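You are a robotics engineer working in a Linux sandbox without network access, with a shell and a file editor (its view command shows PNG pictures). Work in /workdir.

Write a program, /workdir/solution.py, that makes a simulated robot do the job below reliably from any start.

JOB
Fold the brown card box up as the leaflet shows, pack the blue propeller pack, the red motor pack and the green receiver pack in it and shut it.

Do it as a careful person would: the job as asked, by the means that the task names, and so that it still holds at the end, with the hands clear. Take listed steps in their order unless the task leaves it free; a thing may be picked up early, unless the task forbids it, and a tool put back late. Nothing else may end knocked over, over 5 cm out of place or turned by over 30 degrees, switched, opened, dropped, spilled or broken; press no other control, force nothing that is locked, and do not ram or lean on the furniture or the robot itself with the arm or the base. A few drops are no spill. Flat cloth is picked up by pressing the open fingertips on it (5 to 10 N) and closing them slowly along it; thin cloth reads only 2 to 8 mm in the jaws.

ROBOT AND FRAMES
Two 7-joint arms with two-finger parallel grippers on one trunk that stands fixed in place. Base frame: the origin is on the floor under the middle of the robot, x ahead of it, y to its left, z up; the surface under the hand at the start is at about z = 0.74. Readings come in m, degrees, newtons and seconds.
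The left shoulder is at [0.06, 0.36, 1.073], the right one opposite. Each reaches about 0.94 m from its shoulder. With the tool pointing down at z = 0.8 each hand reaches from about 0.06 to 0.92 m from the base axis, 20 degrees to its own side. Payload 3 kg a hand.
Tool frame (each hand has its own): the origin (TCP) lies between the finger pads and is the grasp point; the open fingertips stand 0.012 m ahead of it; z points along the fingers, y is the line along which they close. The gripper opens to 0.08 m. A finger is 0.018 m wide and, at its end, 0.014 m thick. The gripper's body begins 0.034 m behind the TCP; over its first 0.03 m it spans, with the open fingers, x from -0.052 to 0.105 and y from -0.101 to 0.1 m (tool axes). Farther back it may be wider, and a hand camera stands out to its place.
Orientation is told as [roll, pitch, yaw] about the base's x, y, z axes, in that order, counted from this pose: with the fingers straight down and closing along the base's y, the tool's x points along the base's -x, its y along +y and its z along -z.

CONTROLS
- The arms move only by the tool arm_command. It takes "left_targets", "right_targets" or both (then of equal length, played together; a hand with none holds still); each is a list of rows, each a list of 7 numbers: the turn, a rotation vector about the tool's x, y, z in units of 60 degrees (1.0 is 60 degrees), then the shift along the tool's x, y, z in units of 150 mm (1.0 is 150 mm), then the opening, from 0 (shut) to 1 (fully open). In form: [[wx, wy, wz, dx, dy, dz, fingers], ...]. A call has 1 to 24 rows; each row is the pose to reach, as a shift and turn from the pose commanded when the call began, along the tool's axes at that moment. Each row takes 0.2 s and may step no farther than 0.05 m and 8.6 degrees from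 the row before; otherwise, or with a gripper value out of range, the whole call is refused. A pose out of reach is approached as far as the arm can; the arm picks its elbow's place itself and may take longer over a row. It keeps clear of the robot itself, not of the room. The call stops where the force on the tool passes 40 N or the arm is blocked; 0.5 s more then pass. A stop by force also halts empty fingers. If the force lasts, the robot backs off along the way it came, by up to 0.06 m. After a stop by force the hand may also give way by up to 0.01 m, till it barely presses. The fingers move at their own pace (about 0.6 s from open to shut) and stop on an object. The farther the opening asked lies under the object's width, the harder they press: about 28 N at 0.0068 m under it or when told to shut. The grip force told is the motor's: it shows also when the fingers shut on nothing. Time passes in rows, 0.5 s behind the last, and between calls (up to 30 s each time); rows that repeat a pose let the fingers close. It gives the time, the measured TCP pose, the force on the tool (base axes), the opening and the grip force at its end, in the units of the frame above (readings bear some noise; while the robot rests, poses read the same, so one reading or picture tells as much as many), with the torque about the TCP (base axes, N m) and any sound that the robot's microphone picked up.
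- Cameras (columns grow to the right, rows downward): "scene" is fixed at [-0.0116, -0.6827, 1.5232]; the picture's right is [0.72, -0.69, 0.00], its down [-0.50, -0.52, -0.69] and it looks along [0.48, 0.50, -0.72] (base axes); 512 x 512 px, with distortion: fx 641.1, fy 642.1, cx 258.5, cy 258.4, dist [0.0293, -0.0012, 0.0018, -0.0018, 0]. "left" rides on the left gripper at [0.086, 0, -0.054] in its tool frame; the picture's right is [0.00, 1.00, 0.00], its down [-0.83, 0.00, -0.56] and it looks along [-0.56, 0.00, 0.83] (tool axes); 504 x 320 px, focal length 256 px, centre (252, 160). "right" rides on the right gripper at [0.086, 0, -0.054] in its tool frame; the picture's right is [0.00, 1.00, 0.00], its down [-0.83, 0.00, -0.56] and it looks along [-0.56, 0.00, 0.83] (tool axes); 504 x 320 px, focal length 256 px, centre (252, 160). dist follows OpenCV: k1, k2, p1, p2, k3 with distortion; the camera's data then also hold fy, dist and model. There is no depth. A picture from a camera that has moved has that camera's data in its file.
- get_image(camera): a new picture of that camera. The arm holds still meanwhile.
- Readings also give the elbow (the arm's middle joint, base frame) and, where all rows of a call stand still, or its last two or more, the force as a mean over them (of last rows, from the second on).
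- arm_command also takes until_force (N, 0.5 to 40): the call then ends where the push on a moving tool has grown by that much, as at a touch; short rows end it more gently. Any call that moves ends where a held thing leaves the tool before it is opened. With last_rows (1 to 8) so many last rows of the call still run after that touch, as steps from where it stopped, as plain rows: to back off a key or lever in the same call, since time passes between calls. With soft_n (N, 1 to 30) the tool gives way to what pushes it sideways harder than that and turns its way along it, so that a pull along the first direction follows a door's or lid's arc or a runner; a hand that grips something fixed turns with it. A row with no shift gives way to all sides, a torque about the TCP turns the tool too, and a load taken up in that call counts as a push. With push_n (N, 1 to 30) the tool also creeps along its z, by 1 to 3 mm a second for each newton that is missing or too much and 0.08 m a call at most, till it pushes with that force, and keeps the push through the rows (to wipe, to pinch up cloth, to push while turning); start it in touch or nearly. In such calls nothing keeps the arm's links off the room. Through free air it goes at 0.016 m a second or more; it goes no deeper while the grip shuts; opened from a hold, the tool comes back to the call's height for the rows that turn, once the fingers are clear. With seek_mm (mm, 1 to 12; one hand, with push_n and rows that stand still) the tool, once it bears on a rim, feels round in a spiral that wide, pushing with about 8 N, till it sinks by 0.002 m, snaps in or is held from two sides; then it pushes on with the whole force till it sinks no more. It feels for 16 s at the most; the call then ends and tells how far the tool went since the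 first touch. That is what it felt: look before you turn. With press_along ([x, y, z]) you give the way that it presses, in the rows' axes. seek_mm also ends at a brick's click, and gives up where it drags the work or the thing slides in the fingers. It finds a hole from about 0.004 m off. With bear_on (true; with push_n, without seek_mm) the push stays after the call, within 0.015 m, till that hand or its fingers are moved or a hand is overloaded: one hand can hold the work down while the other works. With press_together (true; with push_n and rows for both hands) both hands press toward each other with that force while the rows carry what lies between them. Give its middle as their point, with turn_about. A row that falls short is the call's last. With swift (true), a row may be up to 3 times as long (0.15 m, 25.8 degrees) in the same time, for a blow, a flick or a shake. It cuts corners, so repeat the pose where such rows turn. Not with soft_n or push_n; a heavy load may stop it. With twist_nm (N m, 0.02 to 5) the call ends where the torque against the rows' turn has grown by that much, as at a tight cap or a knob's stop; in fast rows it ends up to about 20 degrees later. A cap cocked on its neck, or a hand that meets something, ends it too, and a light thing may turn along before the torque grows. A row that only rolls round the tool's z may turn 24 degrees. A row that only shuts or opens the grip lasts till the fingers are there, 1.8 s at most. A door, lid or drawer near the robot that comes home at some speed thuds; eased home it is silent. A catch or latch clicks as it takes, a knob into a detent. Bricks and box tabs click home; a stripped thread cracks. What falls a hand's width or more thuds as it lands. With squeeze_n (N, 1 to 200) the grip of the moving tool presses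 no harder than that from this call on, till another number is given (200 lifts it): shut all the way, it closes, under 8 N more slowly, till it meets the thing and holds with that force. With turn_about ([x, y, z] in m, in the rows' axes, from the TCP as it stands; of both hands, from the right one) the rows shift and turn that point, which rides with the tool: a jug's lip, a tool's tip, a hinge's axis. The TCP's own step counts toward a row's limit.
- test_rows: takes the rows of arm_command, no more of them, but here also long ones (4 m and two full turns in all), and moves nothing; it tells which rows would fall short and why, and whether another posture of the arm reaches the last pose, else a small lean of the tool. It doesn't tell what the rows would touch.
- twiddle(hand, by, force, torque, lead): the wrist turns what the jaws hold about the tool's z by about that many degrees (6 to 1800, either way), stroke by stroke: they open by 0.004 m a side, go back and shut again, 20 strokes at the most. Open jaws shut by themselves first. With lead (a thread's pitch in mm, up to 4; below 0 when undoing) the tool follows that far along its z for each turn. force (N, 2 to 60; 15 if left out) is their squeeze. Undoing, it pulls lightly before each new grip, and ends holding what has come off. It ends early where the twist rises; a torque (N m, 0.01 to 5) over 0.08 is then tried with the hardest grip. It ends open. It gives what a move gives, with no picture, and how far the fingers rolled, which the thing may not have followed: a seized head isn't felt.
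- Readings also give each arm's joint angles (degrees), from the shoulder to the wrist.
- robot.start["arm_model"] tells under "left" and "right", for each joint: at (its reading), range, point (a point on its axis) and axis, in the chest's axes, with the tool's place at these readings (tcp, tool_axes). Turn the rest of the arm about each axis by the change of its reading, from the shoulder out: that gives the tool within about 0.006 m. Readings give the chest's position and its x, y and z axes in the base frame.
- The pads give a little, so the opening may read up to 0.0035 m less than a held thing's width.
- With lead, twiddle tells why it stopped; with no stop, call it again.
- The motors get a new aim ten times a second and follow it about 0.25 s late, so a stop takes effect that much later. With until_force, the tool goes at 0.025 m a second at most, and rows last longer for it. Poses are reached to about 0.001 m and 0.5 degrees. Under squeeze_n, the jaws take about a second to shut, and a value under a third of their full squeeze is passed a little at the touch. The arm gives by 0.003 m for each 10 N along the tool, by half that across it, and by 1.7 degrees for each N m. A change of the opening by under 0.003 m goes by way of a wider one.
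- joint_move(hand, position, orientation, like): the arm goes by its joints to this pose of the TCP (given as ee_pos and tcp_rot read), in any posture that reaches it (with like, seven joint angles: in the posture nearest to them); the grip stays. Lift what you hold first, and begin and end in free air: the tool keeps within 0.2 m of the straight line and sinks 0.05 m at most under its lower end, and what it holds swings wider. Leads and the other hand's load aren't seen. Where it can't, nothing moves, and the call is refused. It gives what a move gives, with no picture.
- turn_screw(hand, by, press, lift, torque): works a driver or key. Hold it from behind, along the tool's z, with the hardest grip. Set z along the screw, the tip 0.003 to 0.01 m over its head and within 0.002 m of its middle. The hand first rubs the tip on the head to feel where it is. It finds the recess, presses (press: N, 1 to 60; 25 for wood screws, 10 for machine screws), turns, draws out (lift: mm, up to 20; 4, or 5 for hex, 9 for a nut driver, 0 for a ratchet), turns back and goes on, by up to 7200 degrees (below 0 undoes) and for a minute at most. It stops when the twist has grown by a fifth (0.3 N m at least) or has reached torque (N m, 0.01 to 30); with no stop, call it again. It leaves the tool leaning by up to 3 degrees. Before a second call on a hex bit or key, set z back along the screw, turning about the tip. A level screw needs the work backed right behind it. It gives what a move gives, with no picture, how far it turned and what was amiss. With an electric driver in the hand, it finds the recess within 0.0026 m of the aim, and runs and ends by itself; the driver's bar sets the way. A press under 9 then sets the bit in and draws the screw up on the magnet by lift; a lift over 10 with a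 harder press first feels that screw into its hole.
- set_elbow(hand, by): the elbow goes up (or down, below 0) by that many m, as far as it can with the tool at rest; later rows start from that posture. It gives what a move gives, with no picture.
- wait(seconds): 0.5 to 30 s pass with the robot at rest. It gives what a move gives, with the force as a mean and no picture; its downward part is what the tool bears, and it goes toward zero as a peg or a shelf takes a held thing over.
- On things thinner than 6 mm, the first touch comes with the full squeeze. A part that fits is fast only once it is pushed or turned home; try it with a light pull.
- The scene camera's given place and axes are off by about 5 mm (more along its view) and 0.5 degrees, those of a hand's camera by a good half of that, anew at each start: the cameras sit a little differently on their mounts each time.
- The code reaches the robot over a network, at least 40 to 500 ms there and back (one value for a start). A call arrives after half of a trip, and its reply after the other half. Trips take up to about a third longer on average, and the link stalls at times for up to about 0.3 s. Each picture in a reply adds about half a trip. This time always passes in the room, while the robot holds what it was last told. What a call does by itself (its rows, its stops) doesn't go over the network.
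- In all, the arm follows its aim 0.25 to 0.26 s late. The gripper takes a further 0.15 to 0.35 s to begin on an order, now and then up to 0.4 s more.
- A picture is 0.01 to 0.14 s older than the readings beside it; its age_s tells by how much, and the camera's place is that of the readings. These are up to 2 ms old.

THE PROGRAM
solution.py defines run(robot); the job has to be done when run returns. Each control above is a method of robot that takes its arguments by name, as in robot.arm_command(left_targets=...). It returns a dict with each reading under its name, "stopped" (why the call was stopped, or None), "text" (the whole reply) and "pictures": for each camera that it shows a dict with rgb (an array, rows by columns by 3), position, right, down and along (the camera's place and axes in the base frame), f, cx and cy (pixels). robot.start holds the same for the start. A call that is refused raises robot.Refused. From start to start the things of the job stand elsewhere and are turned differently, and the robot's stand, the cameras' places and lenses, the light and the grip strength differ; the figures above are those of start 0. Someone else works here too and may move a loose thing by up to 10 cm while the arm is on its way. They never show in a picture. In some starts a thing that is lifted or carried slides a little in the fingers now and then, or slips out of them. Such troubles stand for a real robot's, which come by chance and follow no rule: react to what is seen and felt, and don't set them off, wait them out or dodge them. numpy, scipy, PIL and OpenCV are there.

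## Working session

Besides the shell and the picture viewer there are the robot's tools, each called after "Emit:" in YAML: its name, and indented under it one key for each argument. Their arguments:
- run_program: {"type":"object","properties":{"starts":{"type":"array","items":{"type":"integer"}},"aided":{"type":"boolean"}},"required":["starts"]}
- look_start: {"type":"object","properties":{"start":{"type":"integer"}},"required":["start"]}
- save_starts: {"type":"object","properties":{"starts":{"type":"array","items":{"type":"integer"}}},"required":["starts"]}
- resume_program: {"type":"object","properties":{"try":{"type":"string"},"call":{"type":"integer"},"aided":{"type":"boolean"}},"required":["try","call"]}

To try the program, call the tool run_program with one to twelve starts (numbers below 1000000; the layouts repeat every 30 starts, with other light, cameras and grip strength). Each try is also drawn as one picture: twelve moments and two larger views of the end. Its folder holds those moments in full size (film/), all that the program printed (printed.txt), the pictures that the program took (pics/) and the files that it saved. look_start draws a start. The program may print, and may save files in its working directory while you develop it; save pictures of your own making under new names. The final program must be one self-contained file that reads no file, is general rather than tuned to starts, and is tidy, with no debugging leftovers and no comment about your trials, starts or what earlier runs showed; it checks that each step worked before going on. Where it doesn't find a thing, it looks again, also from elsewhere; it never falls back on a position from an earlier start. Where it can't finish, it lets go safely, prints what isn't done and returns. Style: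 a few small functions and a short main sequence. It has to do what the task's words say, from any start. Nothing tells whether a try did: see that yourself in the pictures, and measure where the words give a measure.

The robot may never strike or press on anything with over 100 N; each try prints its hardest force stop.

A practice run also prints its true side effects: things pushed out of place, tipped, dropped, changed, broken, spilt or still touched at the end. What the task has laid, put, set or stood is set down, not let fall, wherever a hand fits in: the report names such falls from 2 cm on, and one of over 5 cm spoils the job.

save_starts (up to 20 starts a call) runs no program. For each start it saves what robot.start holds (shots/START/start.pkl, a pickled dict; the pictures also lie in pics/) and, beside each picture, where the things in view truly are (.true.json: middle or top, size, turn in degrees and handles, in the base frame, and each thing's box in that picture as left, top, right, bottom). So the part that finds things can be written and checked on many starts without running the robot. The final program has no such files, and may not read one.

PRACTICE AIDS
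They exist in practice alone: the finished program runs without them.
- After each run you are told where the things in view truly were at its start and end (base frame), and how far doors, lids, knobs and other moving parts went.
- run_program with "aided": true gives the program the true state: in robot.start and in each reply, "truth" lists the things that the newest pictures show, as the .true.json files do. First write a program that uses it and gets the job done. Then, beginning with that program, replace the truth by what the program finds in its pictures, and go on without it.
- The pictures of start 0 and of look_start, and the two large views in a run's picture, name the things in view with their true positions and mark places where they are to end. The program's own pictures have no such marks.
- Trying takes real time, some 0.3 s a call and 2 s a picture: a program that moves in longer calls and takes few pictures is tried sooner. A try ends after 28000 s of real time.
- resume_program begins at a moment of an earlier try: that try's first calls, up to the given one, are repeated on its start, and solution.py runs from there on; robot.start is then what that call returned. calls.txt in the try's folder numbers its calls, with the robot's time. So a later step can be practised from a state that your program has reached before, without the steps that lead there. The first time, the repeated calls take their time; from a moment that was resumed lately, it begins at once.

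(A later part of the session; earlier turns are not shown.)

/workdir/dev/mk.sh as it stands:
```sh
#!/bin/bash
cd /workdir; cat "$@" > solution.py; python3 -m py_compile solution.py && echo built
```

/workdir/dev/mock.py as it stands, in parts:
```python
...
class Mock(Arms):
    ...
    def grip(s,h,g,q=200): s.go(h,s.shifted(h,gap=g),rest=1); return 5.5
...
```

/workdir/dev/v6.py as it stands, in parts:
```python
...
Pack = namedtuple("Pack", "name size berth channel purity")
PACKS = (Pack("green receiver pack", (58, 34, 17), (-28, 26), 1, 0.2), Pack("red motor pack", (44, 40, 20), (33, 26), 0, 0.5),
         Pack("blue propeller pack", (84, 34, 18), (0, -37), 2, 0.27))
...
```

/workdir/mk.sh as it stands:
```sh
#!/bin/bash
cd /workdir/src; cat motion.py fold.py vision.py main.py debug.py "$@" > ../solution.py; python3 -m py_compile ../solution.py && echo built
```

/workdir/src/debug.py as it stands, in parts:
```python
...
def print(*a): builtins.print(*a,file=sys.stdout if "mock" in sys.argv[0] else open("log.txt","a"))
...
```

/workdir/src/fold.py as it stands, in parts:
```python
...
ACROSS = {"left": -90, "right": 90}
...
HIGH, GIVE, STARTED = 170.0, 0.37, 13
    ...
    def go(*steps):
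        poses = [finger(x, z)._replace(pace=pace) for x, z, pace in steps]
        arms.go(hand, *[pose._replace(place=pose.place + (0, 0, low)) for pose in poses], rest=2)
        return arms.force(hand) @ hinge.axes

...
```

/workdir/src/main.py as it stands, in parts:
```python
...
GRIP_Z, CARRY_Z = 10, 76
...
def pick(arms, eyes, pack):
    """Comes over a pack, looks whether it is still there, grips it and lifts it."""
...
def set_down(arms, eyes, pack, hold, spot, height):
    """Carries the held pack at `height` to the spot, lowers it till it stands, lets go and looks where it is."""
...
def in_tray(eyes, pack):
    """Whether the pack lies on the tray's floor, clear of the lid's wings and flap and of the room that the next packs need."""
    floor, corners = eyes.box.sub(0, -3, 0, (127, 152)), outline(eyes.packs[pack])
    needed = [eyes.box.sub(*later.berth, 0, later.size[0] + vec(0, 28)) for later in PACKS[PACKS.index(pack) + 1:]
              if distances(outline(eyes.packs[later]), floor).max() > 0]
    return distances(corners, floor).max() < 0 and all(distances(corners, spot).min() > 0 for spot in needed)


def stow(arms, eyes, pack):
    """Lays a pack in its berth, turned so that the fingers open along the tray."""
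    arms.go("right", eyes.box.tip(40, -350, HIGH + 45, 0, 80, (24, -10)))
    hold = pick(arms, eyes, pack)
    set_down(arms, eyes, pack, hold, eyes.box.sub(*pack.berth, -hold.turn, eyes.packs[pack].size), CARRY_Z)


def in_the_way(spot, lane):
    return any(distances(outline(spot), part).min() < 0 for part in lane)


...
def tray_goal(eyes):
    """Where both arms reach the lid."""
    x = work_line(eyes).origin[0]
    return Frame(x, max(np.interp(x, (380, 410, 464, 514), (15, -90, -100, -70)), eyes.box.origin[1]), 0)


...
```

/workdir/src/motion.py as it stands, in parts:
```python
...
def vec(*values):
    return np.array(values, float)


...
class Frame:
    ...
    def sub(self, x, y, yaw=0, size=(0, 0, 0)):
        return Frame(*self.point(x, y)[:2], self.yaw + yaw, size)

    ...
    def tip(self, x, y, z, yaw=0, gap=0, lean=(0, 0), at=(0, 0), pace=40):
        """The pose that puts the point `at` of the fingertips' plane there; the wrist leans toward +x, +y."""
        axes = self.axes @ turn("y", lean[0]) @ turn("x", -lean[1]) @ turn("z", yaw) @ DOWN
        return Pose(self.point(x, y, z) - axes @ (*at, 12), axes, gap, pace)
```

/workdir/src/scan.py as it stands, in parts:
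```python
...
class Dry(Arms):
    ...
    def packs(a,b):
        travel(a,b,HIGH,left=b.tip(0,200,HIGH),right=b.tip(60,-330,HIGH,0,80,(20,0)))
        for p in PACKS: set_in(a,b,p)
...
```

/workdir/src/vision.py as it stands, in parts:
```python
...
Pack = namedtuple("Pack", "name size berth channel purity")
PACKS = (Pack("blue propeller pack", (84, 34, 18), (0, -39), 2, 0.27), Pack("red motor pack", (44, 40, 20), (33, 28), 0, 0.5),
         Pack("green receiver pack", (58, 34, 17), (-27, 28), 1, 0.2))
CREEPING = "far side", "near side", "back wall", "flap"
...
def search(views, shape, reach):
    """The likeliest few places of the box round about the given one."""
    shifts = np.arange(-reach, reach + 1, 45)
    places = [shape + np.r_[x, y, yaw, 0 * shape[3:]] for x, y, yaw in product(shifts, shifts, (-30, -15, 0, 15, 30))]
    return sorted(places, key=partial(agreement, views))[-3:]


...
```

```bash
cd /workdir && sed -i 's/(380, 410, 464, 514), (15, -90, -100, -70)/(380, 410, 464, 514), (15, -85, -60, -20)/' src/main.py && python3 dev/mock.py -k 19 21 3 22 0 29 12 11 2 2>&1 | cut -c1-250 | grep -v "^[0-9]"; cat > dev/drift.py <<'E'
import glob,re,sys,collections,numpy as np
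D=collections.defaultdict(list)
for r in sys.argv[1:]:
  for f in sorted(glob.glob(f'/workdir/runs/{r}_start*/log.txt')):
    seg=[];cnt=collections.Counter()
    for l in open(f):
        if l.startswith('SEE') :
            names=[n for n,_ in seg if n not in('travel','pin','unwind','grip','let_go')]
            if names:
                n=names[0]; cnt[n]+=1; v=np.array([x for _,x in seg if x is not None])
                if len(v) and n not in('square_blank','shove_blank','slide','survey'): D[n+str(cnt[n] if n in('lift_edge','crease','fold_ear') else '')].append((np.abs(v-[*v[0][:3],0]).max(axis=0),f[14:27].strip('/l').replace('start','')))
            seg=[]; continue
        m=re.match(r'\[\d+\] (\w+):',l)
        if m:
            b=re.search(r' b\[\s*(-?\d+)\s+(-?\d+)\s+(-?\d+)\](-?\d+)(?: t(\d+))?',l)
            seg.append((m[1],b and [int(b[1]),int(b[2]),int(b[4]),int(b[5] or 0)]))
for k,v in D.items():
    A=np.array([a for a,_ in v]); print(k.ljust(12),len(A),'med',np.median(A,0),'p90',np.percentile(A,90,0).round(),'max',[(int(A[:,i].max()),v[A[:,i].argmax()][1]) for i in range(4)])
E
python3 dev/drift.py 105 109 112 113
```

```text
place_blank/square_blank       leaf 7@3:lhand BAD[3]1
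start_side/crack_across        arms 15@19:l7-l5 BAD[19, 21]2 joint 0@2:l7[375. -12. 749.] BAD[2]1
lock_front/roll_front          arms 16@0:l6-l6 BAD[0, 29, 12, 3, 22]5
start_wing/crack_across        arms 0@19:l7-l5 BAD[19, 21, 11, 22, 3, 12]6
lift_lid                       arms 10@12:l5-l7 BAD[12]1
raise_back                     arms 11@0:l6-hand BAD[0, 29, 2, 3, 11, 22, 12, 19]9
stow/pick                      leaf 9@0:lhand BAD[0]1
shut/tuck_flap                 arms 8@0:finger-hand BAD[0, 2, 3, 11, 12, 19, 21, 22]9
pick         258 med [0. 0. 0. 0.] p90 [0. 2. 0. 0.] max [(1, '105_11'), (8, '113_66'), (1, '105_11'), (0, '105_1/lo')]
lift_edge1   48 med [1. 1. 1. 0.] p90 [2. 1. 1. 0.] max [(3, '105_16'), (2, '105_24'), (1, '105_11'), (0, '105_1/lo')]
lift_edge2   48 med [3. 1. 1. 0.] p90 [3. 1. 1. 0.] max [(5, '105_26'), (2, '105_26'), (1, '105_16'), (0, '105_1/lo')]
crease1      48 med [1. 0. 0. 0.] p90 [1. 1. 1. 1.] max [(1, '105_1/lo'), (1, '105_11'), (1, '105_24'), (1, '105_16')]
crease2      48 med [1. 0. 0. 1.] p90 [1. 1. 1. 1.] max [(4, '109_49'), (1, '105_2/lo'), (1, '105_1/lo'), (2, '105_9/lo')]
fold_ear1    48 med [0. 0. 0. 0.] p90 [1. 0. 0. 0.] max [(1, '105_23'), (1, '105_18'), (1, '105_2/lo'), (0, '105_1/lo')]
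fold_ear2    48 med [0. 0. 0. 0.] p90 [1. 1. 0. 0.] max [(1, '105_1/lo'), (1, '105_1/lo'), (1, '105_1/lo'), (0, '105_1/lo')]
fold_ear3    48 med [0. 0. 0. 0.] p90 [1. 1. 0. 0.] max [(2, '113_76'), (1, '105_15'), (1, '105_1/lo'), (0, '105_1/lo')]
fold_ear4    48 med [0.5 0.  0.  0. ] p90 [1. 1. 1. 0.] max [(1, '105_11'), (1, '105_1/lo'), (1, '109_42'), (0, '105_1/lo')]
lift_edge3   48 med [1. 0. 0. 0.] p90 [2. 1. 0. 0.] max [(3, '109_36'), (18, '105_26'), (1, '105_15'), (0, '105_1/lo')]
hold_sides   49 med [1. 2. 0. 1.] p90 [3. 4. 1. 2.] max [(6, '113_89'), (31, '109_35'), (1, '105_1/lo'), (3, '109_36')]
lift_edge4   47 med [1. 1. 1. 0.] p90 [2. 2. 1. 0.] max [(4, '105_29'), (3, '105_29'), (1, '105_1/lo'), (0, '105_1/lo')]
lift_edge5   47 med [3. 0. 1. 0.] p90 [4. 1. 1. 0.] max [(6, '109_37'), (2, '105_26'), (1, '105_1/lo'), (0, '105_1/lo')]
crease3      47 med [1. 1. 1. 0.] p90 [2. 1. 2. 0.] max [(9, '113_72'), (5, '113_72'), (6, '113_72'), (3, '113_72')]
crease4      47 med [1. 0. 0. 0.] p90 [2. 1. 1. 1.] max [(3, '109_40'), (1, '105_11'), (1, '105_1/lo'), (2, '109_43')]
lift_lid     47 med [1. 1. 0. 0.] p90 [1. 1. 1. 0.] max [(2, '105_29'), (2, '105_26'), (1, '105_24'), (2, '113_72')]
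raise_back   49 med [1. 1. 0. 1.] p90 [1. 2. 1. 2.] max [(7, '113_72'), (113, '113_72'), (4, '113_72'), (14, '113_72')]
stow         147 med [0. 0. 0. 0.] p90 [0. 0. 0. 0.] max [(0, '105_1/lo'), (0, '105_1/lo'), (0, '105_1/lo'), (0, '105_1/lo')]
swing_lid    46 med [ 1. 10.  0.  0.] p90 [ 2. 16.  1.  1.] max [(3, '105_15'), (20, '109_44'), (1, '105_16'), (1, '105_16')]
tuck_flap    46 med [1. 4. 0. 0.] p90 [2. 7. 1. 0.] max [(4, '105_1/lo'), (7, '105_18'), (2, '109_43'), (0, '105_1/lo')]
find_pack    41 med [0. 0. 0. 0.] p90 [0. 0. 0. 0.] max [(0, '105_11'), (0, '105_11'), (0, '105_11'), (0, '105_11')]
lift_edge6   8 med [3.  0.5 0.  0. ] p90 [4. 1. 0. 0.] max [(5, '109_44'), (1, '105_15'), (1, '105_26'), (0, '105_15')]
```

```bash
cd /workdir && for s in 66 92 111 87; do echo == $s; grep -n "set_down\|^SEE.*green\|grip" runs/113_start$s/log.txt | tail -7 | cut -c1-130 | sed 's/ fs=.*//; s/ [a-zA-Z]*=[0-9]*//g'; done; grep -h "set_down" -A3 runs/113_start66/log.txt | tail -3 | cut -c1-200
```

```text
== 66
294:[319] grip:142 L[190.2 212.6  10.5] g55.9/37 F[0 0 2] b[-1 -1  0]0
296:[321] set_down:944 L[-26.8  28.7  75.5] g55.9/37 F[-1  0  0] b[-1 -1  0]0
297:[322] set_down:947 L[-27.1  28.5  14.1] g55.9/37 F[0 1 1] b[-1  3  0]-1
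298:[323] set_down:947 b[-1  3  0]-1
299:[324] grip:142 L[-27.1  28.4  14.1] g64.9/0 F[0 0 0] b[-2  7  0]-1
300:[325] set_down:949 L[-25.5  28.3  75.9] g64.9/0 F[1 0 0] b[-2  7  0]-1
301:SEE[326] green True [468.  -25.7  -4.3] err [ 1.  -6.9  0.5] B[  2 -36] R[35 34] G[-25  31]
== 92
262:[286] grip:142 L[200.9 260.5  11.3] g55.7/40 F[0 0 0] b[ 0 -1  0]0
264:[288] set_down:944 L[-27.5  27.   76.3] g55.7/40 F[0 0 0] b[ 0 -1  0]0
265:[289] set_down:947 L[-26.9  26.6  14.2] g55.7/40 F[1 0 1] b[0 1 0]0
266:[290] set_down:947 b[0 1 0]0
267:[291] grip:142 L[-26.9  26.7  14.3] g64.6/0 F[0 0 0] b[0 5 0]-1
268:[292] set_down:949 L[-26.5  27.1  76.2] g64.7/0 F[1 1 0] b[0 5 0]-1
269:SEE[293] green True [414.9 -35.2  -3.2] err [ 0.3 -5.6  0.4] wt85/93 iw95/86 B[  3 -39] R[34 32]![ 3.2 -0.9] G[-26  29]
== 111
279:[303] grip:142 L[186.8 195.   10.4] g55.9/38 F[0 0 0] b[ 0 -1  0]0
281:[305] set_down:944 L[-26.1  28.2  76.9] g55.9/38 F[-1 -1  0] b[ 0 -1  0]0
282:[306] set_down:947 L[-25.4  28.1  21.8] g55.9/38 F[ 0  0 -1] b[0 1 0]0
283:[307] set_down:947 b[0 1 0]0
284:[308] grip:142 L[-25.3  28.1  22. ] g65.0/0 F[0 0 0] b[0 5 0]-1
285:[309] set_down:949 L[-25.8  28.7  75.1] g65.0/0 F[ 0 -1 -1] b[0 5 0]-1
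286:SEE[310] green True [519.7 -69.4  -3.1] err [ 0.1 -5.   0.5] B[  0 -39] R[36 32] G[-23  31]
== 87
319:[348] grip:142 L[176.1  92.1   9.6] g56.4/26 F[0 0 0] b[ 0  0 -1]0
321:[350] set_down:944 L[-26.2  26.5  76.4] g56.4/25 F[-1  0 -1] b[ 0  0 -1]0
322:[351] set_down:947 L[-25.2  27.   12.5] g56.4/26 F[0 0 1] b[ 0  2 -1]-1
323:[352] set_down:947 b[ 0  2 -1]-1
324:[353] grip:142 L[-26.1  27.2  12.6] g65.3/0 F[0 0 0] b[ 0  6 -1]-1
325:[354] set_down:949 L[-26.6  27.7  76.1] g65.3/0 F[0 0 0] b[ 0  7 -1]-1
326:SEE[355] green True [420.8 -87.7  -2.4] err [ 0.  -6.3  1. ] B[  1 -38] R[35 32] G[-25  30]
SEE[326] green True [468.  -25.7  -4.3] err [ 1.  -6.9  0.5] B[  2 -36] R[35 34] G[-25  31]
[327] travel:215 L[  9.6 100.9 216.7] g79.6/0 F[0 0 0] R[  31.4 -186.8  214.2] g80.0/0 F[ 0 -1  0] b[-2  7  0]-1 fs=89 FW=89 l=-1 fw=90 wt=89 f=50 nw=87 iw=90 
SEE[329] box True 0.91 [467.5 -16.4  -5. ] err [ 0.7  2.3 -0.1] B[  2 -42] R[34 28] G[-26  21]
```

```bash
cd /workdir && python3 - <<'E'
p='src/main.py'
s=open(p).read()
s=s.replace('''0, later.size[0] + vec(0, 28)) for later''','''0, vec(*later.size) + (0, 32, 0)) for later''')
old=s[s.index('def stow('):s.index('def in_the_way')]
s=s.replace(old,'''def stow(arms, eyes, pack):
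    """Lays a pack in its berth; a long one that had to be taken by its ends is first laid beside the tray, for a new grip."""
    arms.go("right", eyes.box.tip(40, -350, HIGH + 45, 0, 80, (24, -10)))
    hold = pick(arms, eyes, pack)
    x, y, yaw = (*pack.berth, 0) if hold.width < 50 else (20, 195, ACROSS["left"])
    set_down(arms, eyes, pack, hold, eyes.box.sub(x, y, yaw - hold.turn, eyes.packs[pack].size), CARRY_Z)


''')
open(p,'w').write(s)
p='src/vision.py'
s=open(p).read()
s=s.replace('(0, -39), 2','(0, -38), 2').replace('(33, 28), 0','(33, 26), 0').replace('(-27, 28), 1','(-27, 26), 1')
open(p,'w').write(s)
E
./mk.sh; python3 dev/mock.py -k 2 6 21 27 2>&1 | cut -c1-250 | grep "^[0-9]\|stow"; sed -n '8,16p' runs/113_start76/log.txt | cut -c1-200; sed -n '19,30p' runs/113_start89/log.txt | cut -c1-200; grep -n "lift_edge\|crack" runs/105_start26/log.txt | awk -F: '$1>125 && $1<175' | cut -c1-130 | tail -14
```

```text
built
2 2268 square[414. -37.] b0/180 room44  r0/0 room85  g0/90 room15 ->[-168.  228.]-180 room85 g0/180 room76 
6 2336 b0/180 room48 ->[-30. 340.]-270 room18 square[464. -30.] b0/180 room18  r0/180 room77  g0/90 room29 ->[-168.  285.]-180 room85 g0/180 room76 
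21 2277 square[ 514. -112.] slide[514. -20.] b0/180 room42  r0/0 room73  g0/90 room20 ->[-168.  345.]-180 room105 g0/180 room76 
27 2494 r0/180 room87 ->[ 50. 350.]-270 room33 b0/0 room143 ->[-30. 340.]-90 room18 square[ 414. -251.] shove101 slide[414. -83.] b0/0 room18  r0/180 room33  g0/90 room28 ->[-168.  382.]-180 room108 g0/180 room76 
[12] pick:927 L[ 84.3 238.1  30. ] g47.9/0 F[ 0 -1  1] b[ 0 -1  0]-1  
[13] pick:928 L[ 85.2 237.9  16.8] g47.9/0 F[0 0 2] b[ 0 -1  0]-1  ["stopped in row 5 (left hand): the force on the tool changed by as much as was asked; the commanded pose now lies on the row's line,
[14] pick:928 b[ 0 -1  0]-1  
While trying to lay the blank straight: the fingers met something on their way round the green receiver pack
[15] let_go:1092 L[ 85.3 237.9  16.9] g62.0/0 F[1 0 0] b[ 0 -1  0]-1  
[16] let_go:1092 R[ -22.8 -191.7  170.3] g79.9/0 F[0 0 0] b[ 0 -1  0]-1  
[17] travel:215 L[-22.8 100.3 170.5] g80.2/0 F[-1  0  0] R[ -25.6 -190.3  170. ] g79.9/0 F[0 1 0] b[ 0 -1  0]-1  
SEE[19] box True 0.99 [ 412.3 -126.     0.6] err [0.  0.6 0.2] B[-44 287] R[180 294] G[ 84 239]![-27.8 -57.3]
[20] pick:918 L[ 75.6 251.4  76.4] g80.2/0 F[0 0 0] b[ 0 -1  0]-1  
[24] pick:918 L[-18.9 240.5  76.4] g79.8/0 F[0 0 0] b[0 0 0]0  
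SEE[25] red True [ 458.1 -206.9    6.5] err [-0.3  0.1  0.1] B[-25 315] R[-20 240] G[224 226]
[26] pick:927 L[-20.5 241.5  28. ] g57.4/0 F[0 0 1] b[0 0 0]0  
[27] pick:928 L[-18.8 239.8  11.7] g57.4/0 F[1 0 0] b[0 0 0]0  
[28] grip:142 L[-18.6 239.8  11.8] g0.3/23 F[0 0 0] b[0 0 0]0  
While trying to lay the blank straight: the red motor pack is not in the fingers
[29] let_go:1092 L[-18.6 239.8  11.8] g0.3/23 F[0 0 0] b[0 0 0]0  
[30] let_go:1092 R[ -40.7 -187.5  170. ] g80.1/0 F[0 0 0] b[0 0 0]0  
[31] travel:215 L[ -6.1 101.  169.3] g79.5/0 F[0 0 0] R[ -40.6 -187.2  170.3] g80.1/0 F[0 1 0] b[0 0 0]0  
SEE[33] box True 1.0 [ 458.1 -207.1    6.5] err [-0.2 -0.1  0.1] B[-25 315] R[-86 260] G[224 227]
[34] pick:918 L[-27.9 315.5  76.6] g79.5/0 F[0 0 0] b[0 0 0]0  
SEE[35] blue True [ 458.1 -207.1    6.5] err [-0.3 -0.1  0.1] B[-25 315] R[-86 261] G[224 227]
137:[152] lift_edge:279 L[  0.5 183.6   0.8] g0.1/0 F[0 0 0] b[ -2 -19   0]-0 fs=62 ns=62 
138:[153] lift_edge:279 L[  0.3 183.7   2.5] g0.1/0 F[1 0 0] b[ -2 -19   0]-0 fs=62 ns=62 
139:[154] lift_edge:279 L[  0.  183.1   1.2] g0.1/0 F[0 1 0] b[ -2 -19   0]-0 fs=62 ns=62 
148:[163] lift_edge:274 L[ -0.8 209.8   2.5] g0.0/20 F[0 0 0] rF[-1  1 32] b[ 0  0 -1]-0 fs=62 ns=62 
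149:[164] lift_edge:279 L[ -0.7 209.7   1. ] g0.0/19 F[0 0 0] rF[-1  1 32] b[ 0  0 -1]-0 fs=62 ns=62 
150:[165] lift_edge:279 L[ -1.1 208.3   0.7] g0.0/20 F[0 1 1] rF[ 0  1 32] b[ 0  0 -1]-0 fs=62 ns=62 
151:[166] lift_edge:279 L[ -0.4 206.9   1. ] g0.0/20 F[0 0 0] rF[-1  0 32] b[ 0  0 -1]-0 fs=62 ns=62 
152:[167] lift_edge:279 L[ -0.6 205.8   0.6] g0.0/19 F[0 0 0] rF[-1  0 32] b[ 0  0 -1]-0 fs=62 ns=62 
153:[168] lift_edge:279 L[ -0.8 204.1   1. ] g0.0/19 F[0 0 0] rF[-1  0 32] b[ 0  0 -1]-0 fs=62 ns=62 
154:[169] lift_edge:279 L[ -0.7 203.    1.3] g0.0/19 F[0 0 0] rF[-1  1 32] b[ 0  0 -1]-0 fs=62 ns=62 
155:[170] lift_edge:279 L[ -0.1 201.7   0.5] g0.0/19 F[-3  6  4] rF[-1  0 32] b[ 0  0 -1]-0 fs=62 ns=62 
156:[171] lift_edge:279 L[  0.  201.6   0.5] g0.0/20 F[-3  9  5] rF[ 0  0 32] b[ 0  0 -1]-0 fs=62 ns=62 
157:[172] lift_edge:281 L[  0.4 177.7  45.6] g0.0/20 F[0 4 3] rF[ 0 -1 32] b[ 0 -1 -1]-0 fs=62 ns=62 wt=40 iw=17 
158:[173] crack:291 L[  0.5 210.2   9.3] g0.0/20 F[0 0 0] rF[-3 -1 33] b[ 0 -1 -1]-0 fs=62 ns=62 wt=14 iw=3 
```

Emit:
run_program:
  starts: [79,141,63,112,96,122,117,72,90,74,97,69]
  aided: true

```text
start 79: the program ran to its end; ended at 749 s after 352 calls; force stops 1, the hardest at 40 N; side effects: none; picture: runs/114_start79/film.png
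truly, at the start (base frame, m): brown card box middle [0.511, -0.103, 0.741], turned -166.0 degrees; blue propeller pack middle [0.508, 0.198, 0.749], turned -68.0 degrees; brown card box inside top [0.511, -0.104, 0.743], turned -166.0 degrees; red motor pack middle [0.62, 0.12, 0.75], turned 47.0 degrees; green receiver pack middle [0.65, 0.224, 0.748], turned 140.0 degrees; brown card box back wall middle [0.538, -0.212, 0.741], turned to -0.0 degrees (shut 90.0, open 0.0); brown card box left back ear middle [0.632, -0.188, 0.741], turned to 0.0 degrees (shut 90.0, open 0.0); brown card box left side middle [0.605, -0.079, 0.741], turned to -0.0 degrees (shut 90.0, open 0.0); brown card box right back ear middle [0.444, -0.235, 0.741], turned to 0.0 degrees (shut 90.0, open 0.0); brown card box right side middle [0.417, -0.126, 0.741], turned to -0.0 degrees (shut 90.0, open 0.0); box leaflet middle [0.799, -0.12, 0.873], turned -90.0 degrees; brown card box lid middle [0.564, -0.315, 0.741], turned to 0.0 degrees (shut 90.0, open 0.0); brown card box left lid wing middle [0.649, -0.298, 0.741], turned to 0.0 degrees (shut 90.0, open 0.0); brown card box front wall middle [0.484, 0.006, 0.741], turned to -0.0 degrees (shut 90.0, open 0.0); brown card box left front ear middle [0.578, 0.03, 0.741], turned to -0.0 degrees (shut 90.0, open 0.0); brown card box right lid wing middle [0.481, -0.34, 0.741], turned to 0.0 degrees (shut 90.0, open 0.0)
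truly, at the end (base frame, m): brown card box middle [0.518, -0.007, 0.741], turned 179.0 degrees; brown card box wall top middle [0.519, 0.077, 0.793], turned to 84.1 degrees (shut 90.0, open 0.0); brown card box lid flap middle [0.519, 0.069, 0.774], turned to 87.9 degrees (shut 90.0, open 0.0); brown card box inner wall middle [0.519, 0.073, 0.768], turned to 95.0 degrees (shut 90.0, open 0.0); brown card box front wall middle [0.519, 0.08, 0.767], turned to 89.5 degrees (shut 90.0, open 0.0); brown card box lid middle [0.518, -0.014, 0.794], turned to 91.6 degrees (shut 90.0, open 0.0); brown card box left lid wing middle [0.586, -0.011, 0.774], turned to 88.5 degrees (shut 90.0, open 0.0); brown card box left side middle [0.59, -0.007, 0.767], turned to 89.2 degrees (shut 90.0, open 0.0); brown card box back wall middle [0.517, -0.094, 0.767], turned to 87.5 degrees (shut 90.0, open 0.0); brown card box right lid wing middle [0.451, -0.009, 0.774], turned to 88.8 degrees (shut 90.0, open 0.0); brown card box right side middle [0.446, -0.006, 0.767], turned to 89.2 degrees (shut 90.0, open 0.0); box leaflet middle [0.799, -0.12, 0.873], turned -90.0 degrees; bearing carton middle [0.833, 0.088, 1.243], turned -87.0 degrees; label carton middle [0.833, -0.175, 1.249], turned -94.0 degrees; lens carton middle [0.833, -0.091, 1.247], turned -89.0 degrees; lamp strip carton middle [0.833, -0.267, 1.262], turned -87.0 degrees
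truly, parts that move: brown card box back wall turns from 90 (shut) to 0 (open) degrees: -0 at the start, -0.7 to 90.5 on the way, 87.5 at the end; brown card box left back ear turns from 90 (shut) to 0 (open) degrees: 0 at the start, 0 to 166.2 on the way, 89.6 at the end; brown card box left side turns from 90 (shut) to 0 (open) degrees: -0 at the start, -0 to 125.9 on the way, 89.2 at the end; brown card box right back ear turns from 90 (shut) to 0 (open) degrees: 0 at the start, 0 to 167 on the way, 89.6 at the end; brown card box right side turns from 90 (shut) to 0 (open) degrees: -0 at the start, -0 to 127.8 on the way, 89.2 at the end; brown card box lid turns from 90 (shut) to 0 (open) degrees: 0 at the start, -1.8 to 91.6 on the way, 91.6 at the end; brown card box left lid wing turns from 90 (shut) to 0 (open) degrees: 0 at the start, 0 to 171.6 on the way, 88.5 at the end; brown card box front wall turns from 90 (shut) to 0 (open) degrees: -0 at the start, -0.4 to 90.4 on the way, 89.5 at the end

start 141: the program ran to its end; ended at 741 s after 347 calls; force stops 0; side effects: none; picture: runs/114_start141/film.png
truly, at the start (base frame, m): brown card box middle [0.545, -0.087, 0.741], turned -173.0 degrees; blue propeller pack middle [0.489, 0.166, 0.749], turned 72.0 degrees; brown card box inside top [0.545, -0.089, 0.743], turned -173.0 degrees; red motor pack middle [0.595, 0.175, 0.75], turned -23.0 degrees; green receiver pack middle [0.718, 0.114, 0.748], turned -127.0 degrees; brown card box back wall middle [0.558, -0.199, 0.741], turned to -0.0 degrees (shut 90.0, open 0.0); brown card box left back ear middle [0.654, -0.187, 0.741], turned to 0.0 degrees (shut 90.0, open 0.0); brown card box left side middle [0.641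, -0.076, 0.741], turned to -0.0 degrees (shut 90.0, open 0.0); brown card box right back ear middle [0.461, -0.21, 0.741], turned to 0.0 degrees (shut 90.0, open 0.0); box leaflet middle [0.799, -0.17, 0.873], turned -90.0 degrees; brown card box right side middle [0.448, -0.099, 0.741], turned to -0.0 degrees (shut 90.0, open 0.0); brown card box lid middle [0.57, -0.305, 0.741], turned to 0.0 degrees (shut 90.0, open 0.0); brown card box left lid wing middle [0.657, -0.298, 0.741], turned to 0.0 degrees (shut 90.0, open 0.0); brown card box right lid wing middle [0.484, -0.319, 0.741], turned to 0.0 degrees (shut 90.0, open 0.0); brown card box front wall middle [0.531, 0.024, 0.741], turned to -0.0 degrees (shut 90.0, open 0.0); brown card box left front ear middle [0.628, 0.036, 0.741], turned to -0.0 degrees (shut 90.0, open 0.0)
truly, at the end (base frame, m): brown card box middle [0.518, -0.008, 0.741], turned 179.0 degrees; brown card box wall top middle [0.519, 0.075, 0.793], turned to 88.1 degrees (shut 90.0, open 0.0); brown card box lid flap middle [0.519, 0.067, 0.773], turned to 87.5 degrees (shut 90.0, open 0.0); brown card box front wall middle [0.519, 0.079, 0.767], turned to 89.4 degrees (shut 90.0, open 0.0); brown card box inner wall middle [0.519, 0.071, 0.767], turned to 91.1 degrees (shut 90.0, open 0.0); brown card box lid middle [0.518, -0.015, 0.793], turned to 92.1 degrees (shut 90.0, open 0.0); brown card box left lid wing middle [0.585, -0.013, 0.773], turned to 88.8 degrees (shut 90.0, open 0.0); brown card box left side middle [0.59, -0.009, 0.767], turned to 89.2 degrees (shut 90.0, open 0.0); brown card box back wall middle [0.517, -0.096, 0.767], turned to 87.5 degrees (shut 90.0, open 0.0); brown card box right lid wing middle [0.45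, -0.011, 0.773], turned to 88.3 degrees (shut 90.0, open 0.0); brown card box right side middle [0.446, -0.007, 0.767], turned to 89.2 degrees (shut 90.0, open 0.0); box leaflet middle [0.799, -0.17, 0.873], turned -90.0 degrees
truly, parts that move: brown card box back wall turns from 90 (shut) to 0 (open) degrees: -0 at the start, -0.6 to 90.5 on the way, 87.5 at the end; brown card box left back ear turns from 90 (shut) to 0 (open) degrees: 0 at the start, 0 to 167.8 on the way, 89.5 at the end; brown card box left side turns from 90 (shut) to 0 (open) degrees: -0 at the start, -0 to 126.7 on the way, 89.2 at the end; brown card box right back ear turns from 90 (shut) to 0 (open) degrees: 0 at the start, 0 to 167.5 on the way, 89.5 at the end; brown card box right side turns from 90 (shut) to 0 (open) degrees: -0 at the start, -0 to 123.7 on the way, 89.2 at the end; brown card box lid turns from 90 (shut) to 0 (open) degrees: 0 at the start, -1.1 to 92.1 on the way, 92.1 at the end; brown card box left lid wing turns from 90 (shut) to 0 (open) degrees: 0 at the start, 0 to 172 on the way, 88.8 at the end; brown card box right lid wing turns from 90 (shut) to 0 (open) degrees: 0 at the start, -0.1 to 171.4 on the way, 88.3 at the end

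start 63: the program ran to its end; ended at 770 s after 348 calls; force stops 1, the hardest at 40 N; side effects: none; picture: runs/114_start63/film.png
truly, at the start (base frame, m): brown card box middle [0.489, -0.171, 0.741], turned 156.0 degrees; blue propeller pack middle [0.393, 0.143, 0.749], turned -132.0 degrees; brown card box inside top [0.489, -0.173, 0.743], turned 156.0 degrees; red motor pack middle [0.453, 0.06, 0.75], turned -4.0 degrees; green receiver pack middle [0.548, 0.127, 0.748], turned 104.0 degrees; brown card box back wall middle [0.445, -0.274, 0.741], turned to -0.0 degrees (shut 90.0, open 0.0); brown card box left back ear middle [0.534, -0.312, 0.741], turned to 0.0 degrees (shut 90.0, open 0.0); brown card box left side middle [0.579, -0.21, 0.741], turned to -0.0 degrees (shut 90.0, open 0.0); brown card box inner wall middle [0.557, -0.016, 0.741], turned to -0.0 degrees (shut 90.0, open 0.0); box leaflet middle [0.749, -0.163, 0.873], turned -90.0 degrees; brown card box right back ear middle [0.356, -0.235, 0.741], turned to 0.0 degrees (shut 90.0, open 0.0); brown card box right side middle [0.4, -0.132, 0.741], turned to -0.0 degrees (shut 90.0, open 0.0); brown card box wall top middle [0.546, -0.042, 0.741], turned to -0.0 degrees (shut 90.0, open 0.0); brown card box lid middle [0.402, -0.372, 0.741], turned to -0.0 degrees (shut 90.0, open 0.0); brown card box left lid wing middle [0.48, -0.41, 0.741], turned to 0.0 degrees (shut 90.0, open 0.0); brown card box right front ear middle [0.446, -0.029, 0.741], turned to -0.0 degrees (shut 90.0, open 0.0)
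truly, at the end (base frame, m): brown card box middle [0.469, -0.043, 0.741], turned 179.0 degrees; brown card box wall top middle [0.47, 0.04, 0.793], turned to 86.2 degrees (shut 90.0, open 0.0); brown card box lid flap middle [0.47, 0.032, 0.774], turned to 87.8 degrees (shut 90.0, open 0.0); brown card box inner wall middle [0.47, 0.037, 0.768], turned to 92.9 degrees (shut 90.0, open 0.0); brown card box front wall middle [0.47, 0.044, 0.767], turned to 89.4 degrees (shut 90.0, open 0.0); brown card box lid middle [0.469, -0.05, 0.793], turned to 91.8 degrees (shut 90.0, open 0.0); brown card box left lid wing middle [0.537, -0.048, 0.774], turned to 87.8 degrees (shut 90.0, open 0.0); brown card box back wall middle [0.468, -0.131, 0.767], turned to 87.5 degrees (shut 90.0, open 0.0); brown card box left side middle [0.541, -0.044, 0.767], turned to 89.2 degrees (shut 90.0, open 0.0); brown card box right lid wing middle [0.401, -0.046, 0.774], turned to 88.3 degrees (shut 90.0, open 0.0); brown card box right side middle [0.397, -0.042, 0.767], turned to 89.2 degrees (shut 90.0, open 0.0); box leaflet middle [0.749, -0.163, 0.873], turned -90.0 degrees
truly, parts that move: brown card box back wall turns from 90 (shut) to 0 (open) degrees: -0 at the start, -0.4 to 90.5 on the way, 87.5 at the end; brown card box left back ear turns from 90 (shut) to 0 (open) degrees: 0 at the start, 0 to 166.9 on the way, 89.5 at the end; brown card box left side turns from 90 (shut) to 0 (open) degrees: -0 at the start, -0 to 126.6 on the way, 89.2 at the end; brown card box inner wall turns from 90 (shut) to 0 (open) degrees: -0 at the start, -0 to 109.4 on the way, 92.9 at the end; brown card box right back ear turns from 90 (shut) to 0 (open) degrees: 0 at the start, 0 to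 167.6 on the way, 89.5 at the end; brown card box right side turns from 90 (shut) to 0 (open) degrees: -0 at the start, -1.1 to 127.6 on the way, 89.2 at the end; brown card box wall top turns from 90 (shut) to 0 (open) degrees: -0 at the start, -0.1 to 97.3 on the way, 86.2 at the end; brown card box lid turns from 90 (shut) to 0 (open) degrees: -0 at the start, -1.5 to 91.8 on the way, 91.8 at the end

start 112: the program ran to its end; ended at 709 s after 332 calls; force stops 0; side effects: none; picture: runs/114_start112/film.png
truly, at the start (base frame, m): brown card box middle [0.466, -0.149, 0.741], turned -166.0 degrees; blue propeller pack middle [0.423, 0.122, 0.749], turned 79.0 degrees; brown card box inside top [0.466, -0.151, 0.743], turned -166.0 degrees; red motor pack middle [0.538, 0.129, 0.75], turned 14.0 degrees; green receiver pack middle [0.645, 0.027, 0.748], turned 81.0 degrees; brown card box back wall middle [0.494, -0.258, 0.741], turned to -0.0 degrees (shut 90.0, open 0.0); brown card box left back ear middle [0.587, -0.233, 0.741], turned to 0.0 degrees (shut 90.0, open 0.0); box leaflet middle [0.75, -0.248, 0.873], turned -90.0 degrees; brown card box lid middle [0.52, -0.361, 0.741], turned to 0.0 degrees (shut 90.0, open 0.0); brown card box left lid wing middle [0.605, -0.343, 0.741], turned to 0.0 degrees (shut 90.0, open 0.0); brown card box right back ear middle [0.4, -0.281, 0.741], turned to 0.0 degrees (shut 90.0, open 0.0); brown card box left side middle [0.56, -0.125, 0.741], turned to -0.0 degrees (shut 90.0, open 0.0); brown card box right lid wing middle [0.437, -0.386, 0.741], turned to 0.0 degrees (shut 90.0, open 0.0); brown card box right side middle [0.372, -0.173, 0.741], turned to -0.0 degrees (shut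 90.0, open 0.0); brown card box lid flap middle [0.546, -0.46, 0.741], turned to 0.0 degrees (shut 90.0, open 0.0); brown card box front wall middle [0.438, -0.04, 0.741], turned to -0.0 degrees (shut 90.0, open 0.0)
truly, at the end (base frame, m): brown card box middle [0.469, -0.042, 0.741], turned 179.0 degrees; brown card box wall top middle [0.471, 0.042, 0.793], turned to 82.8 degrees (shut 90.0, open 0.0); brown card box lid flap middle [0.471, 0.033, 0.773], turned to 87.6 degrees (shut 90.0, open 0.0); brown card box inner wall middle [0.471, 0.038, 0.768], turned to 96.4 degrees (shut 90.0, open 0.0); brown card box front wall middle [0.471, 0.045, 0.767], turned to 89.5 degrees (shut 90.0, open 0.0); brown card box lid middle [0.469, -0.049, 0.793], turned to 92.0 degrees (shut 90.0, open 0.0); brown card box left lid wing middle [0.537, -0.047, 0.773], turned to 88.5 degrees (shut 90.0, open 0.0); brown card box left side middle [0.541, -0.043, 0.767], turned to 89.2 degrees (shut 90.0, open 0.0); brown card box back wall middle [0.468, -0.13, 0.767], turned to 87.5 degrees (shut 90.0, open 0.0); brown card box right lid wing middle [0.402, -0.044, 0.773], turned to 87.8 degrees (shut 90.0, open 0.0); brown card box right back ear middle [0.424, -0.124, 0.767], turned to 89.6 degrees (shut 90.0, open 0.0); brown card box right side middle [0.398, -0.041, 0.767], turned to 89.2 degrees (shut 90.0, open 0.0); box leaflet middle [0.75, -0.248, 0.873], turned -90.0 degrees
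truly, parts that move: brown card box back wall turns from 90 (shut) to 0 (open) degrees: -0 at the start, -0.6 to 90.5 on the way, 87.5 at the end; brown card box left back ear turns from 90 (shut) to 0 (open) degrees: 0 at the start, 0 to 166.5 on the way, 89.7 at the end; brown card box lid turns from 90 (shut) to 0 (open) degrees: 0 at the start, -1.4 to 92 on the way, 92 at the end; brown card box left lid wing turns from 90 (shut) to 0 (open) degrees: 0 at the start, 0 to 171.2 on the way, 88.5 at the end; brown card box right back ear turns from 90 (shut) to 0 (open) degrees: 0 at the start, 0 to 166.4 on the way, 89.6 at the end; brown card box left side turns from 90 (shut) to 0 (open) degrees: -0 at the start, -0 to 125.5 on the way, 89.2 at the end; brown card box right lid wing turns from 90 (shut) to 0 (open) degrees: 0 at the start, 0 to 170.9 on the way, 87.8 at the end; brown card box right side turns from 90 (shut) to 0 (open) degrees: -0 at the start, -0.1 to 126.8 on the way, 89.2 at the end

start 96: the program ran to its end; ended at 889 s after 361 calls; force stops 0; side effects: none; picture: runs/114_start96/film.png
truly, at the start (base frame, m): brown card box middle [0.482, -0.015, 0.741], turned 162.0 degrees; blue propeller pack middle [0.401, 0.175, 0.749], turned -174.0 degrees; brown card box inside top [0.481, -0.017, 0.743], turned 162.0 degrees; red motor pack middle [0.513, 0.232, 0.75], turned 68.0 degrees; green receiver pack middle [0.673, 0.172, 0.748], turned -143.0 degrees; box leaflet middle [0.749, -0.12, 0.873], turned -90.0 degrees; label carton middle [0.783, -0.175, 1.249], turned -94.0 degrees; lens carton middle [0.783, -0.091, 1.247], turned -89.0 degrees; brown card box left back ear middle [0.54, -0.151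, 0.741], turned to 0.0 degrees (shut 90.0, open 0.0); brown card box left side middle [0.574, -0.045, 0.741], turned to -0.0 degrees (shut 90.0, open 0.0); brown card box left lid wing middle [0.496, -0.254, 0.741], turned to 0.0 degrees (shut 90.0, open 0.0); brown card box back wall middle [0.447, -0.122, 0.741], turned to -0.0 degrees (shut 90.0, open 0.0); brown card box lid middle [0.415, -0.224, 0.741], turned to 0.0 degrees (shut 90.0, open 0.0); brown card box inner wall middle [0.534, 0.146, 0.741], turned to -0.0 degrees (shut 90.0, open 0.0); brown card box left front ear middle [0.609, 0.062, 0.741], turned to -0.0 degrees (shut 90.0, open 0.0); brown card box wall top middle [0.525, 0.119, 0.741], turned to -0.0 degrees (shut 90.0, open 0.0)
truly, at the end (base frame, m): brown card box middle [0.471, -0.016, 0.741], turned 179.0 degrees; brown card box wall top middle [0.472, 0.067, 0.793], turned to 81.3 degrees (shut 90.0, open 0.0); brown card box lid flap middle [0.472, 0.059, 0.772], turned to 87.5 degrees (shut 90.0, open 0.0); brown card box inner wall middle [0.472, 0.064, 0.768], turned to 97.8 degrees (shut 90.0, open 0.0); brown card box front wall middle [0.472, 0.071, 0.767], turned to 89.5 degrees (shut 90.0, open 0.0); brown card box lid middle [0.471, -0.023, 0.793], turned to 92.2 degrees (shut 90.0, open 0.0); brown card box back wall middle [0.469, -0.104, 0.767], turned to 87.5 degrees (shut 90.0, open 0.0); brown card box left side middle [0.543, -0.017, 0.767], turned to 89.2 degrees (shut 90.0, open 0.0); brown card box right lid wing middle [0.404, -0.019, 0.773], turned to 90.2 degrees (shut 90.0, open 0.0); brown card box right side middle [0.399, -0.015, 0.767], turned to 89.2 degrees (shut 90.0, open 0.0); box leaflet middle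 [0.749, -0.12, 0.873], turned -90.0 degrees; label carton middle [0.783, -0.175, 1.249], turned -94.0 degrees; skid carton middle [0.783, -0.003, 1.255], turned -92.0 degrees; lens carton middle [0.783, -0.091, 1.247], turned -89.0 degrees; light switch middle [0.836, 0.26, 1.15], turned to 9.0 degrees (shut -9.0, open 9.0)
truly, parts that move: brown card box left back ear turns from 90 (shut) to 0 (open) degrees: 0 at the start, 0 to 166.5 on the way, 89.8 at the end; brown card box left side turns from 90 (shut) to 0 (open) degrees: -0 at the start, -0 to 125.9 on the way, 89.2 at the end; brown card box left lid wing turns from 90 (shut) to 0 (open) degrees: 0 at the start, 0 to 171 on the way, 89.5 at the end; brown card box back wall turns from 90 (shut) to 0 (open) degrees: -0 at the start, -0.9 to 90.5 on the way, 87.5 at the end; brown card box lid turns from 90 (shut) to 0 (open) degrees: 0 at the start, -1.9 to 92.2 on the way, 92.2 at the end; brown card box inner wall turns from 90 (shut) to 0 (open) degrees: -0 at the start, -0 to 111.5 on the way, 97.8 at the end; brown card box left front ear turns from 90 (shut) to 0 (open) degrees: -0 at the start, -0.2 to 165.8 on the way, 89.6 at the end; brown card box wall top turns from 90 (shut) to 0 (open) degrees: -0 at the start, -0.1 to 97.4 on the way, 81.3 at the end

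start 122: the program ran to its end; ended at 745 s after 342 calls; force stops 1, the hardest at 40 N; side effects: none; picture: runs/114_start122/film.png
truly, at the start (base frame, m): brown card box middle [0.43, 0.003, 0.741], turned 156.0 degrees; blue propeller pack middle [0.381, 0.242, 0.749], turned 68.0 degrees; brown card box inside top [0.429, 0.001, 0.743], turned 156.0 degrees; red motor pack middle [0.475, 0.25, 0.75], turned -87.0 degrees; green receiver pack middle [0.629, 0.213, 0.748], turned -129.0 degrees; brown card box left side middle [0.519, -0.036, 0.741], turned to -0.0 degrees (shut 90.0, open 0.0); box leaflet middle [0.699, -0.07, 0.873], turned -90.0 degrees; brown card box left back ear middle [0.474, -0.138, 0.741], turned to 0.0 degrees (shut 90.0, open 0.0); brown card box left front ear middle [0.564, 0.067, 0.741], turned to -0.0 degrees (shut 90.0, open 0.0); brown card box back wall middle [0.385, -0.1, 0.741], turned to -0.0 degrees (shut 90.0, open 0.0); brown card box front wall middle [0.475, 0.106, 0.741], turned to -0.0 degrees (shut 90.0, open 0.0); brown card box wall top middle [0.486, 0.132, 0.741], turned to -0.0 degrees (shut 90.0, open 0.0); brown card box right side middle [0.341, 0.042, 0.741], turned to -0.0 degrees (shut 90.0, open 0.0); brown card box inner wall middle [0.498, 0.158, 0.741], turned to -0.0 degrees (shut 90.0, open 0.0); brown card box right back ear middle [0.296, -0.061, 0.741], turned to 0.0 degrees (shut 90.0, open 0.0); brown card box right front ear middle [0.386, 0.145, 0.741], turned to -0.0 degrees (shut 90.0, open 0.0)
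truly, at the end (base frame, m): brown card box middle [0.417, -0.024, 0.741], turned 179.0 degrees; brown card box wall top middle [0.419, 0.06, 0.793], turned to 82.2 degrees (shut 90.0, open 0.0); brown card box lid flap middle [0.419, 0.052, 0.773], turned to 87.8 degrees (shut 90.0, open 0.0); brown card box inner wall middle [0.419, 0.056, 0.768], turned to 96.9 degrees (shut 90.0, open 0.0); brown card box lid middle [0.417, -0.031, 0.793], turned to 91.9 degrees (shut 90.0, open 0.0); brown card box front wall middle [0.419, 0.063, 0.767], turned to 89.5 degrees (shut 90.0, open 0.0); brown card box left lid wing middle [0.485, -0.029, 0.774], turned to 88.9 degrees (shut 90.0, open 0.0); brown card box left side middle [0.489, -0.025, 0.767], turned to 89.2 degrees (shut 90.0, open 0.0); brown card box back wall middle [0.416, -0.111, 0.767], turned to 87.5 degrees (shut 90.0, open 0.0); brown card box right lid wing middle [0.35, -0.026, 0.774], turned to 88.8 degrees (shut 90.0, open 0.0); brown card box right side middle [0.346, -0.022, 0.767], turned to 89.2 degrees (shut 90.0, open 0.0); brown card box right back ear middle [0.372, -0.106, 0.767], turned to 89.7 degrees (shut 90.0, open 0.0); box leaflet middle [0.699, -0.07, 0.873], turned -90.0 degrees
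truly, parts that move: brown card box left side turns from 90 (shut) to 0 (open) degrees: -0 at the start, -0 to 125.7 on the way, 89.2 at the end; brown card box left back ear turns from 90 (shut) to 0 (open) degrees: 0 at the start, 0 to 166.9 on the way, 89.7 at the end; brown card box left front ear turns from 90 (shut) to 0 (open) degrees: -0 at the start, -0 to 166.2 on the way, 89.6 at the end; brown card box back wall turns from 90 (shut) to 0 (open) degrees: -0 at the start, -0.6 to 90.5 on the way, 87.5 at the end; brown card box front wall turns from 90 (shut) to 0 (open) degrees: -0 at the start, -0.3 to 90.3 on the way, 89.5 at the end; brown card box wall top turns from 90 (shut) to 0 (open) degrees: -0 at the start, -0.1 to 97.6 on the way, 82.2 at the end; brown card box right side turns from 90 (shut) to 0 (open) degrees: -0 at the start, -0.2 to 126.1 on the way, 89.2 at the end; brown card box inner wall turns from 90 (shut) to 0 (open) degrees: -0 at the start, -0 to 107.3 on the way, 96.9 at the end

start 117: the program ran to its end; ended at 893 s after 399 calls; force stops 0; side effects: none; picture: runs/114_start117/film.png
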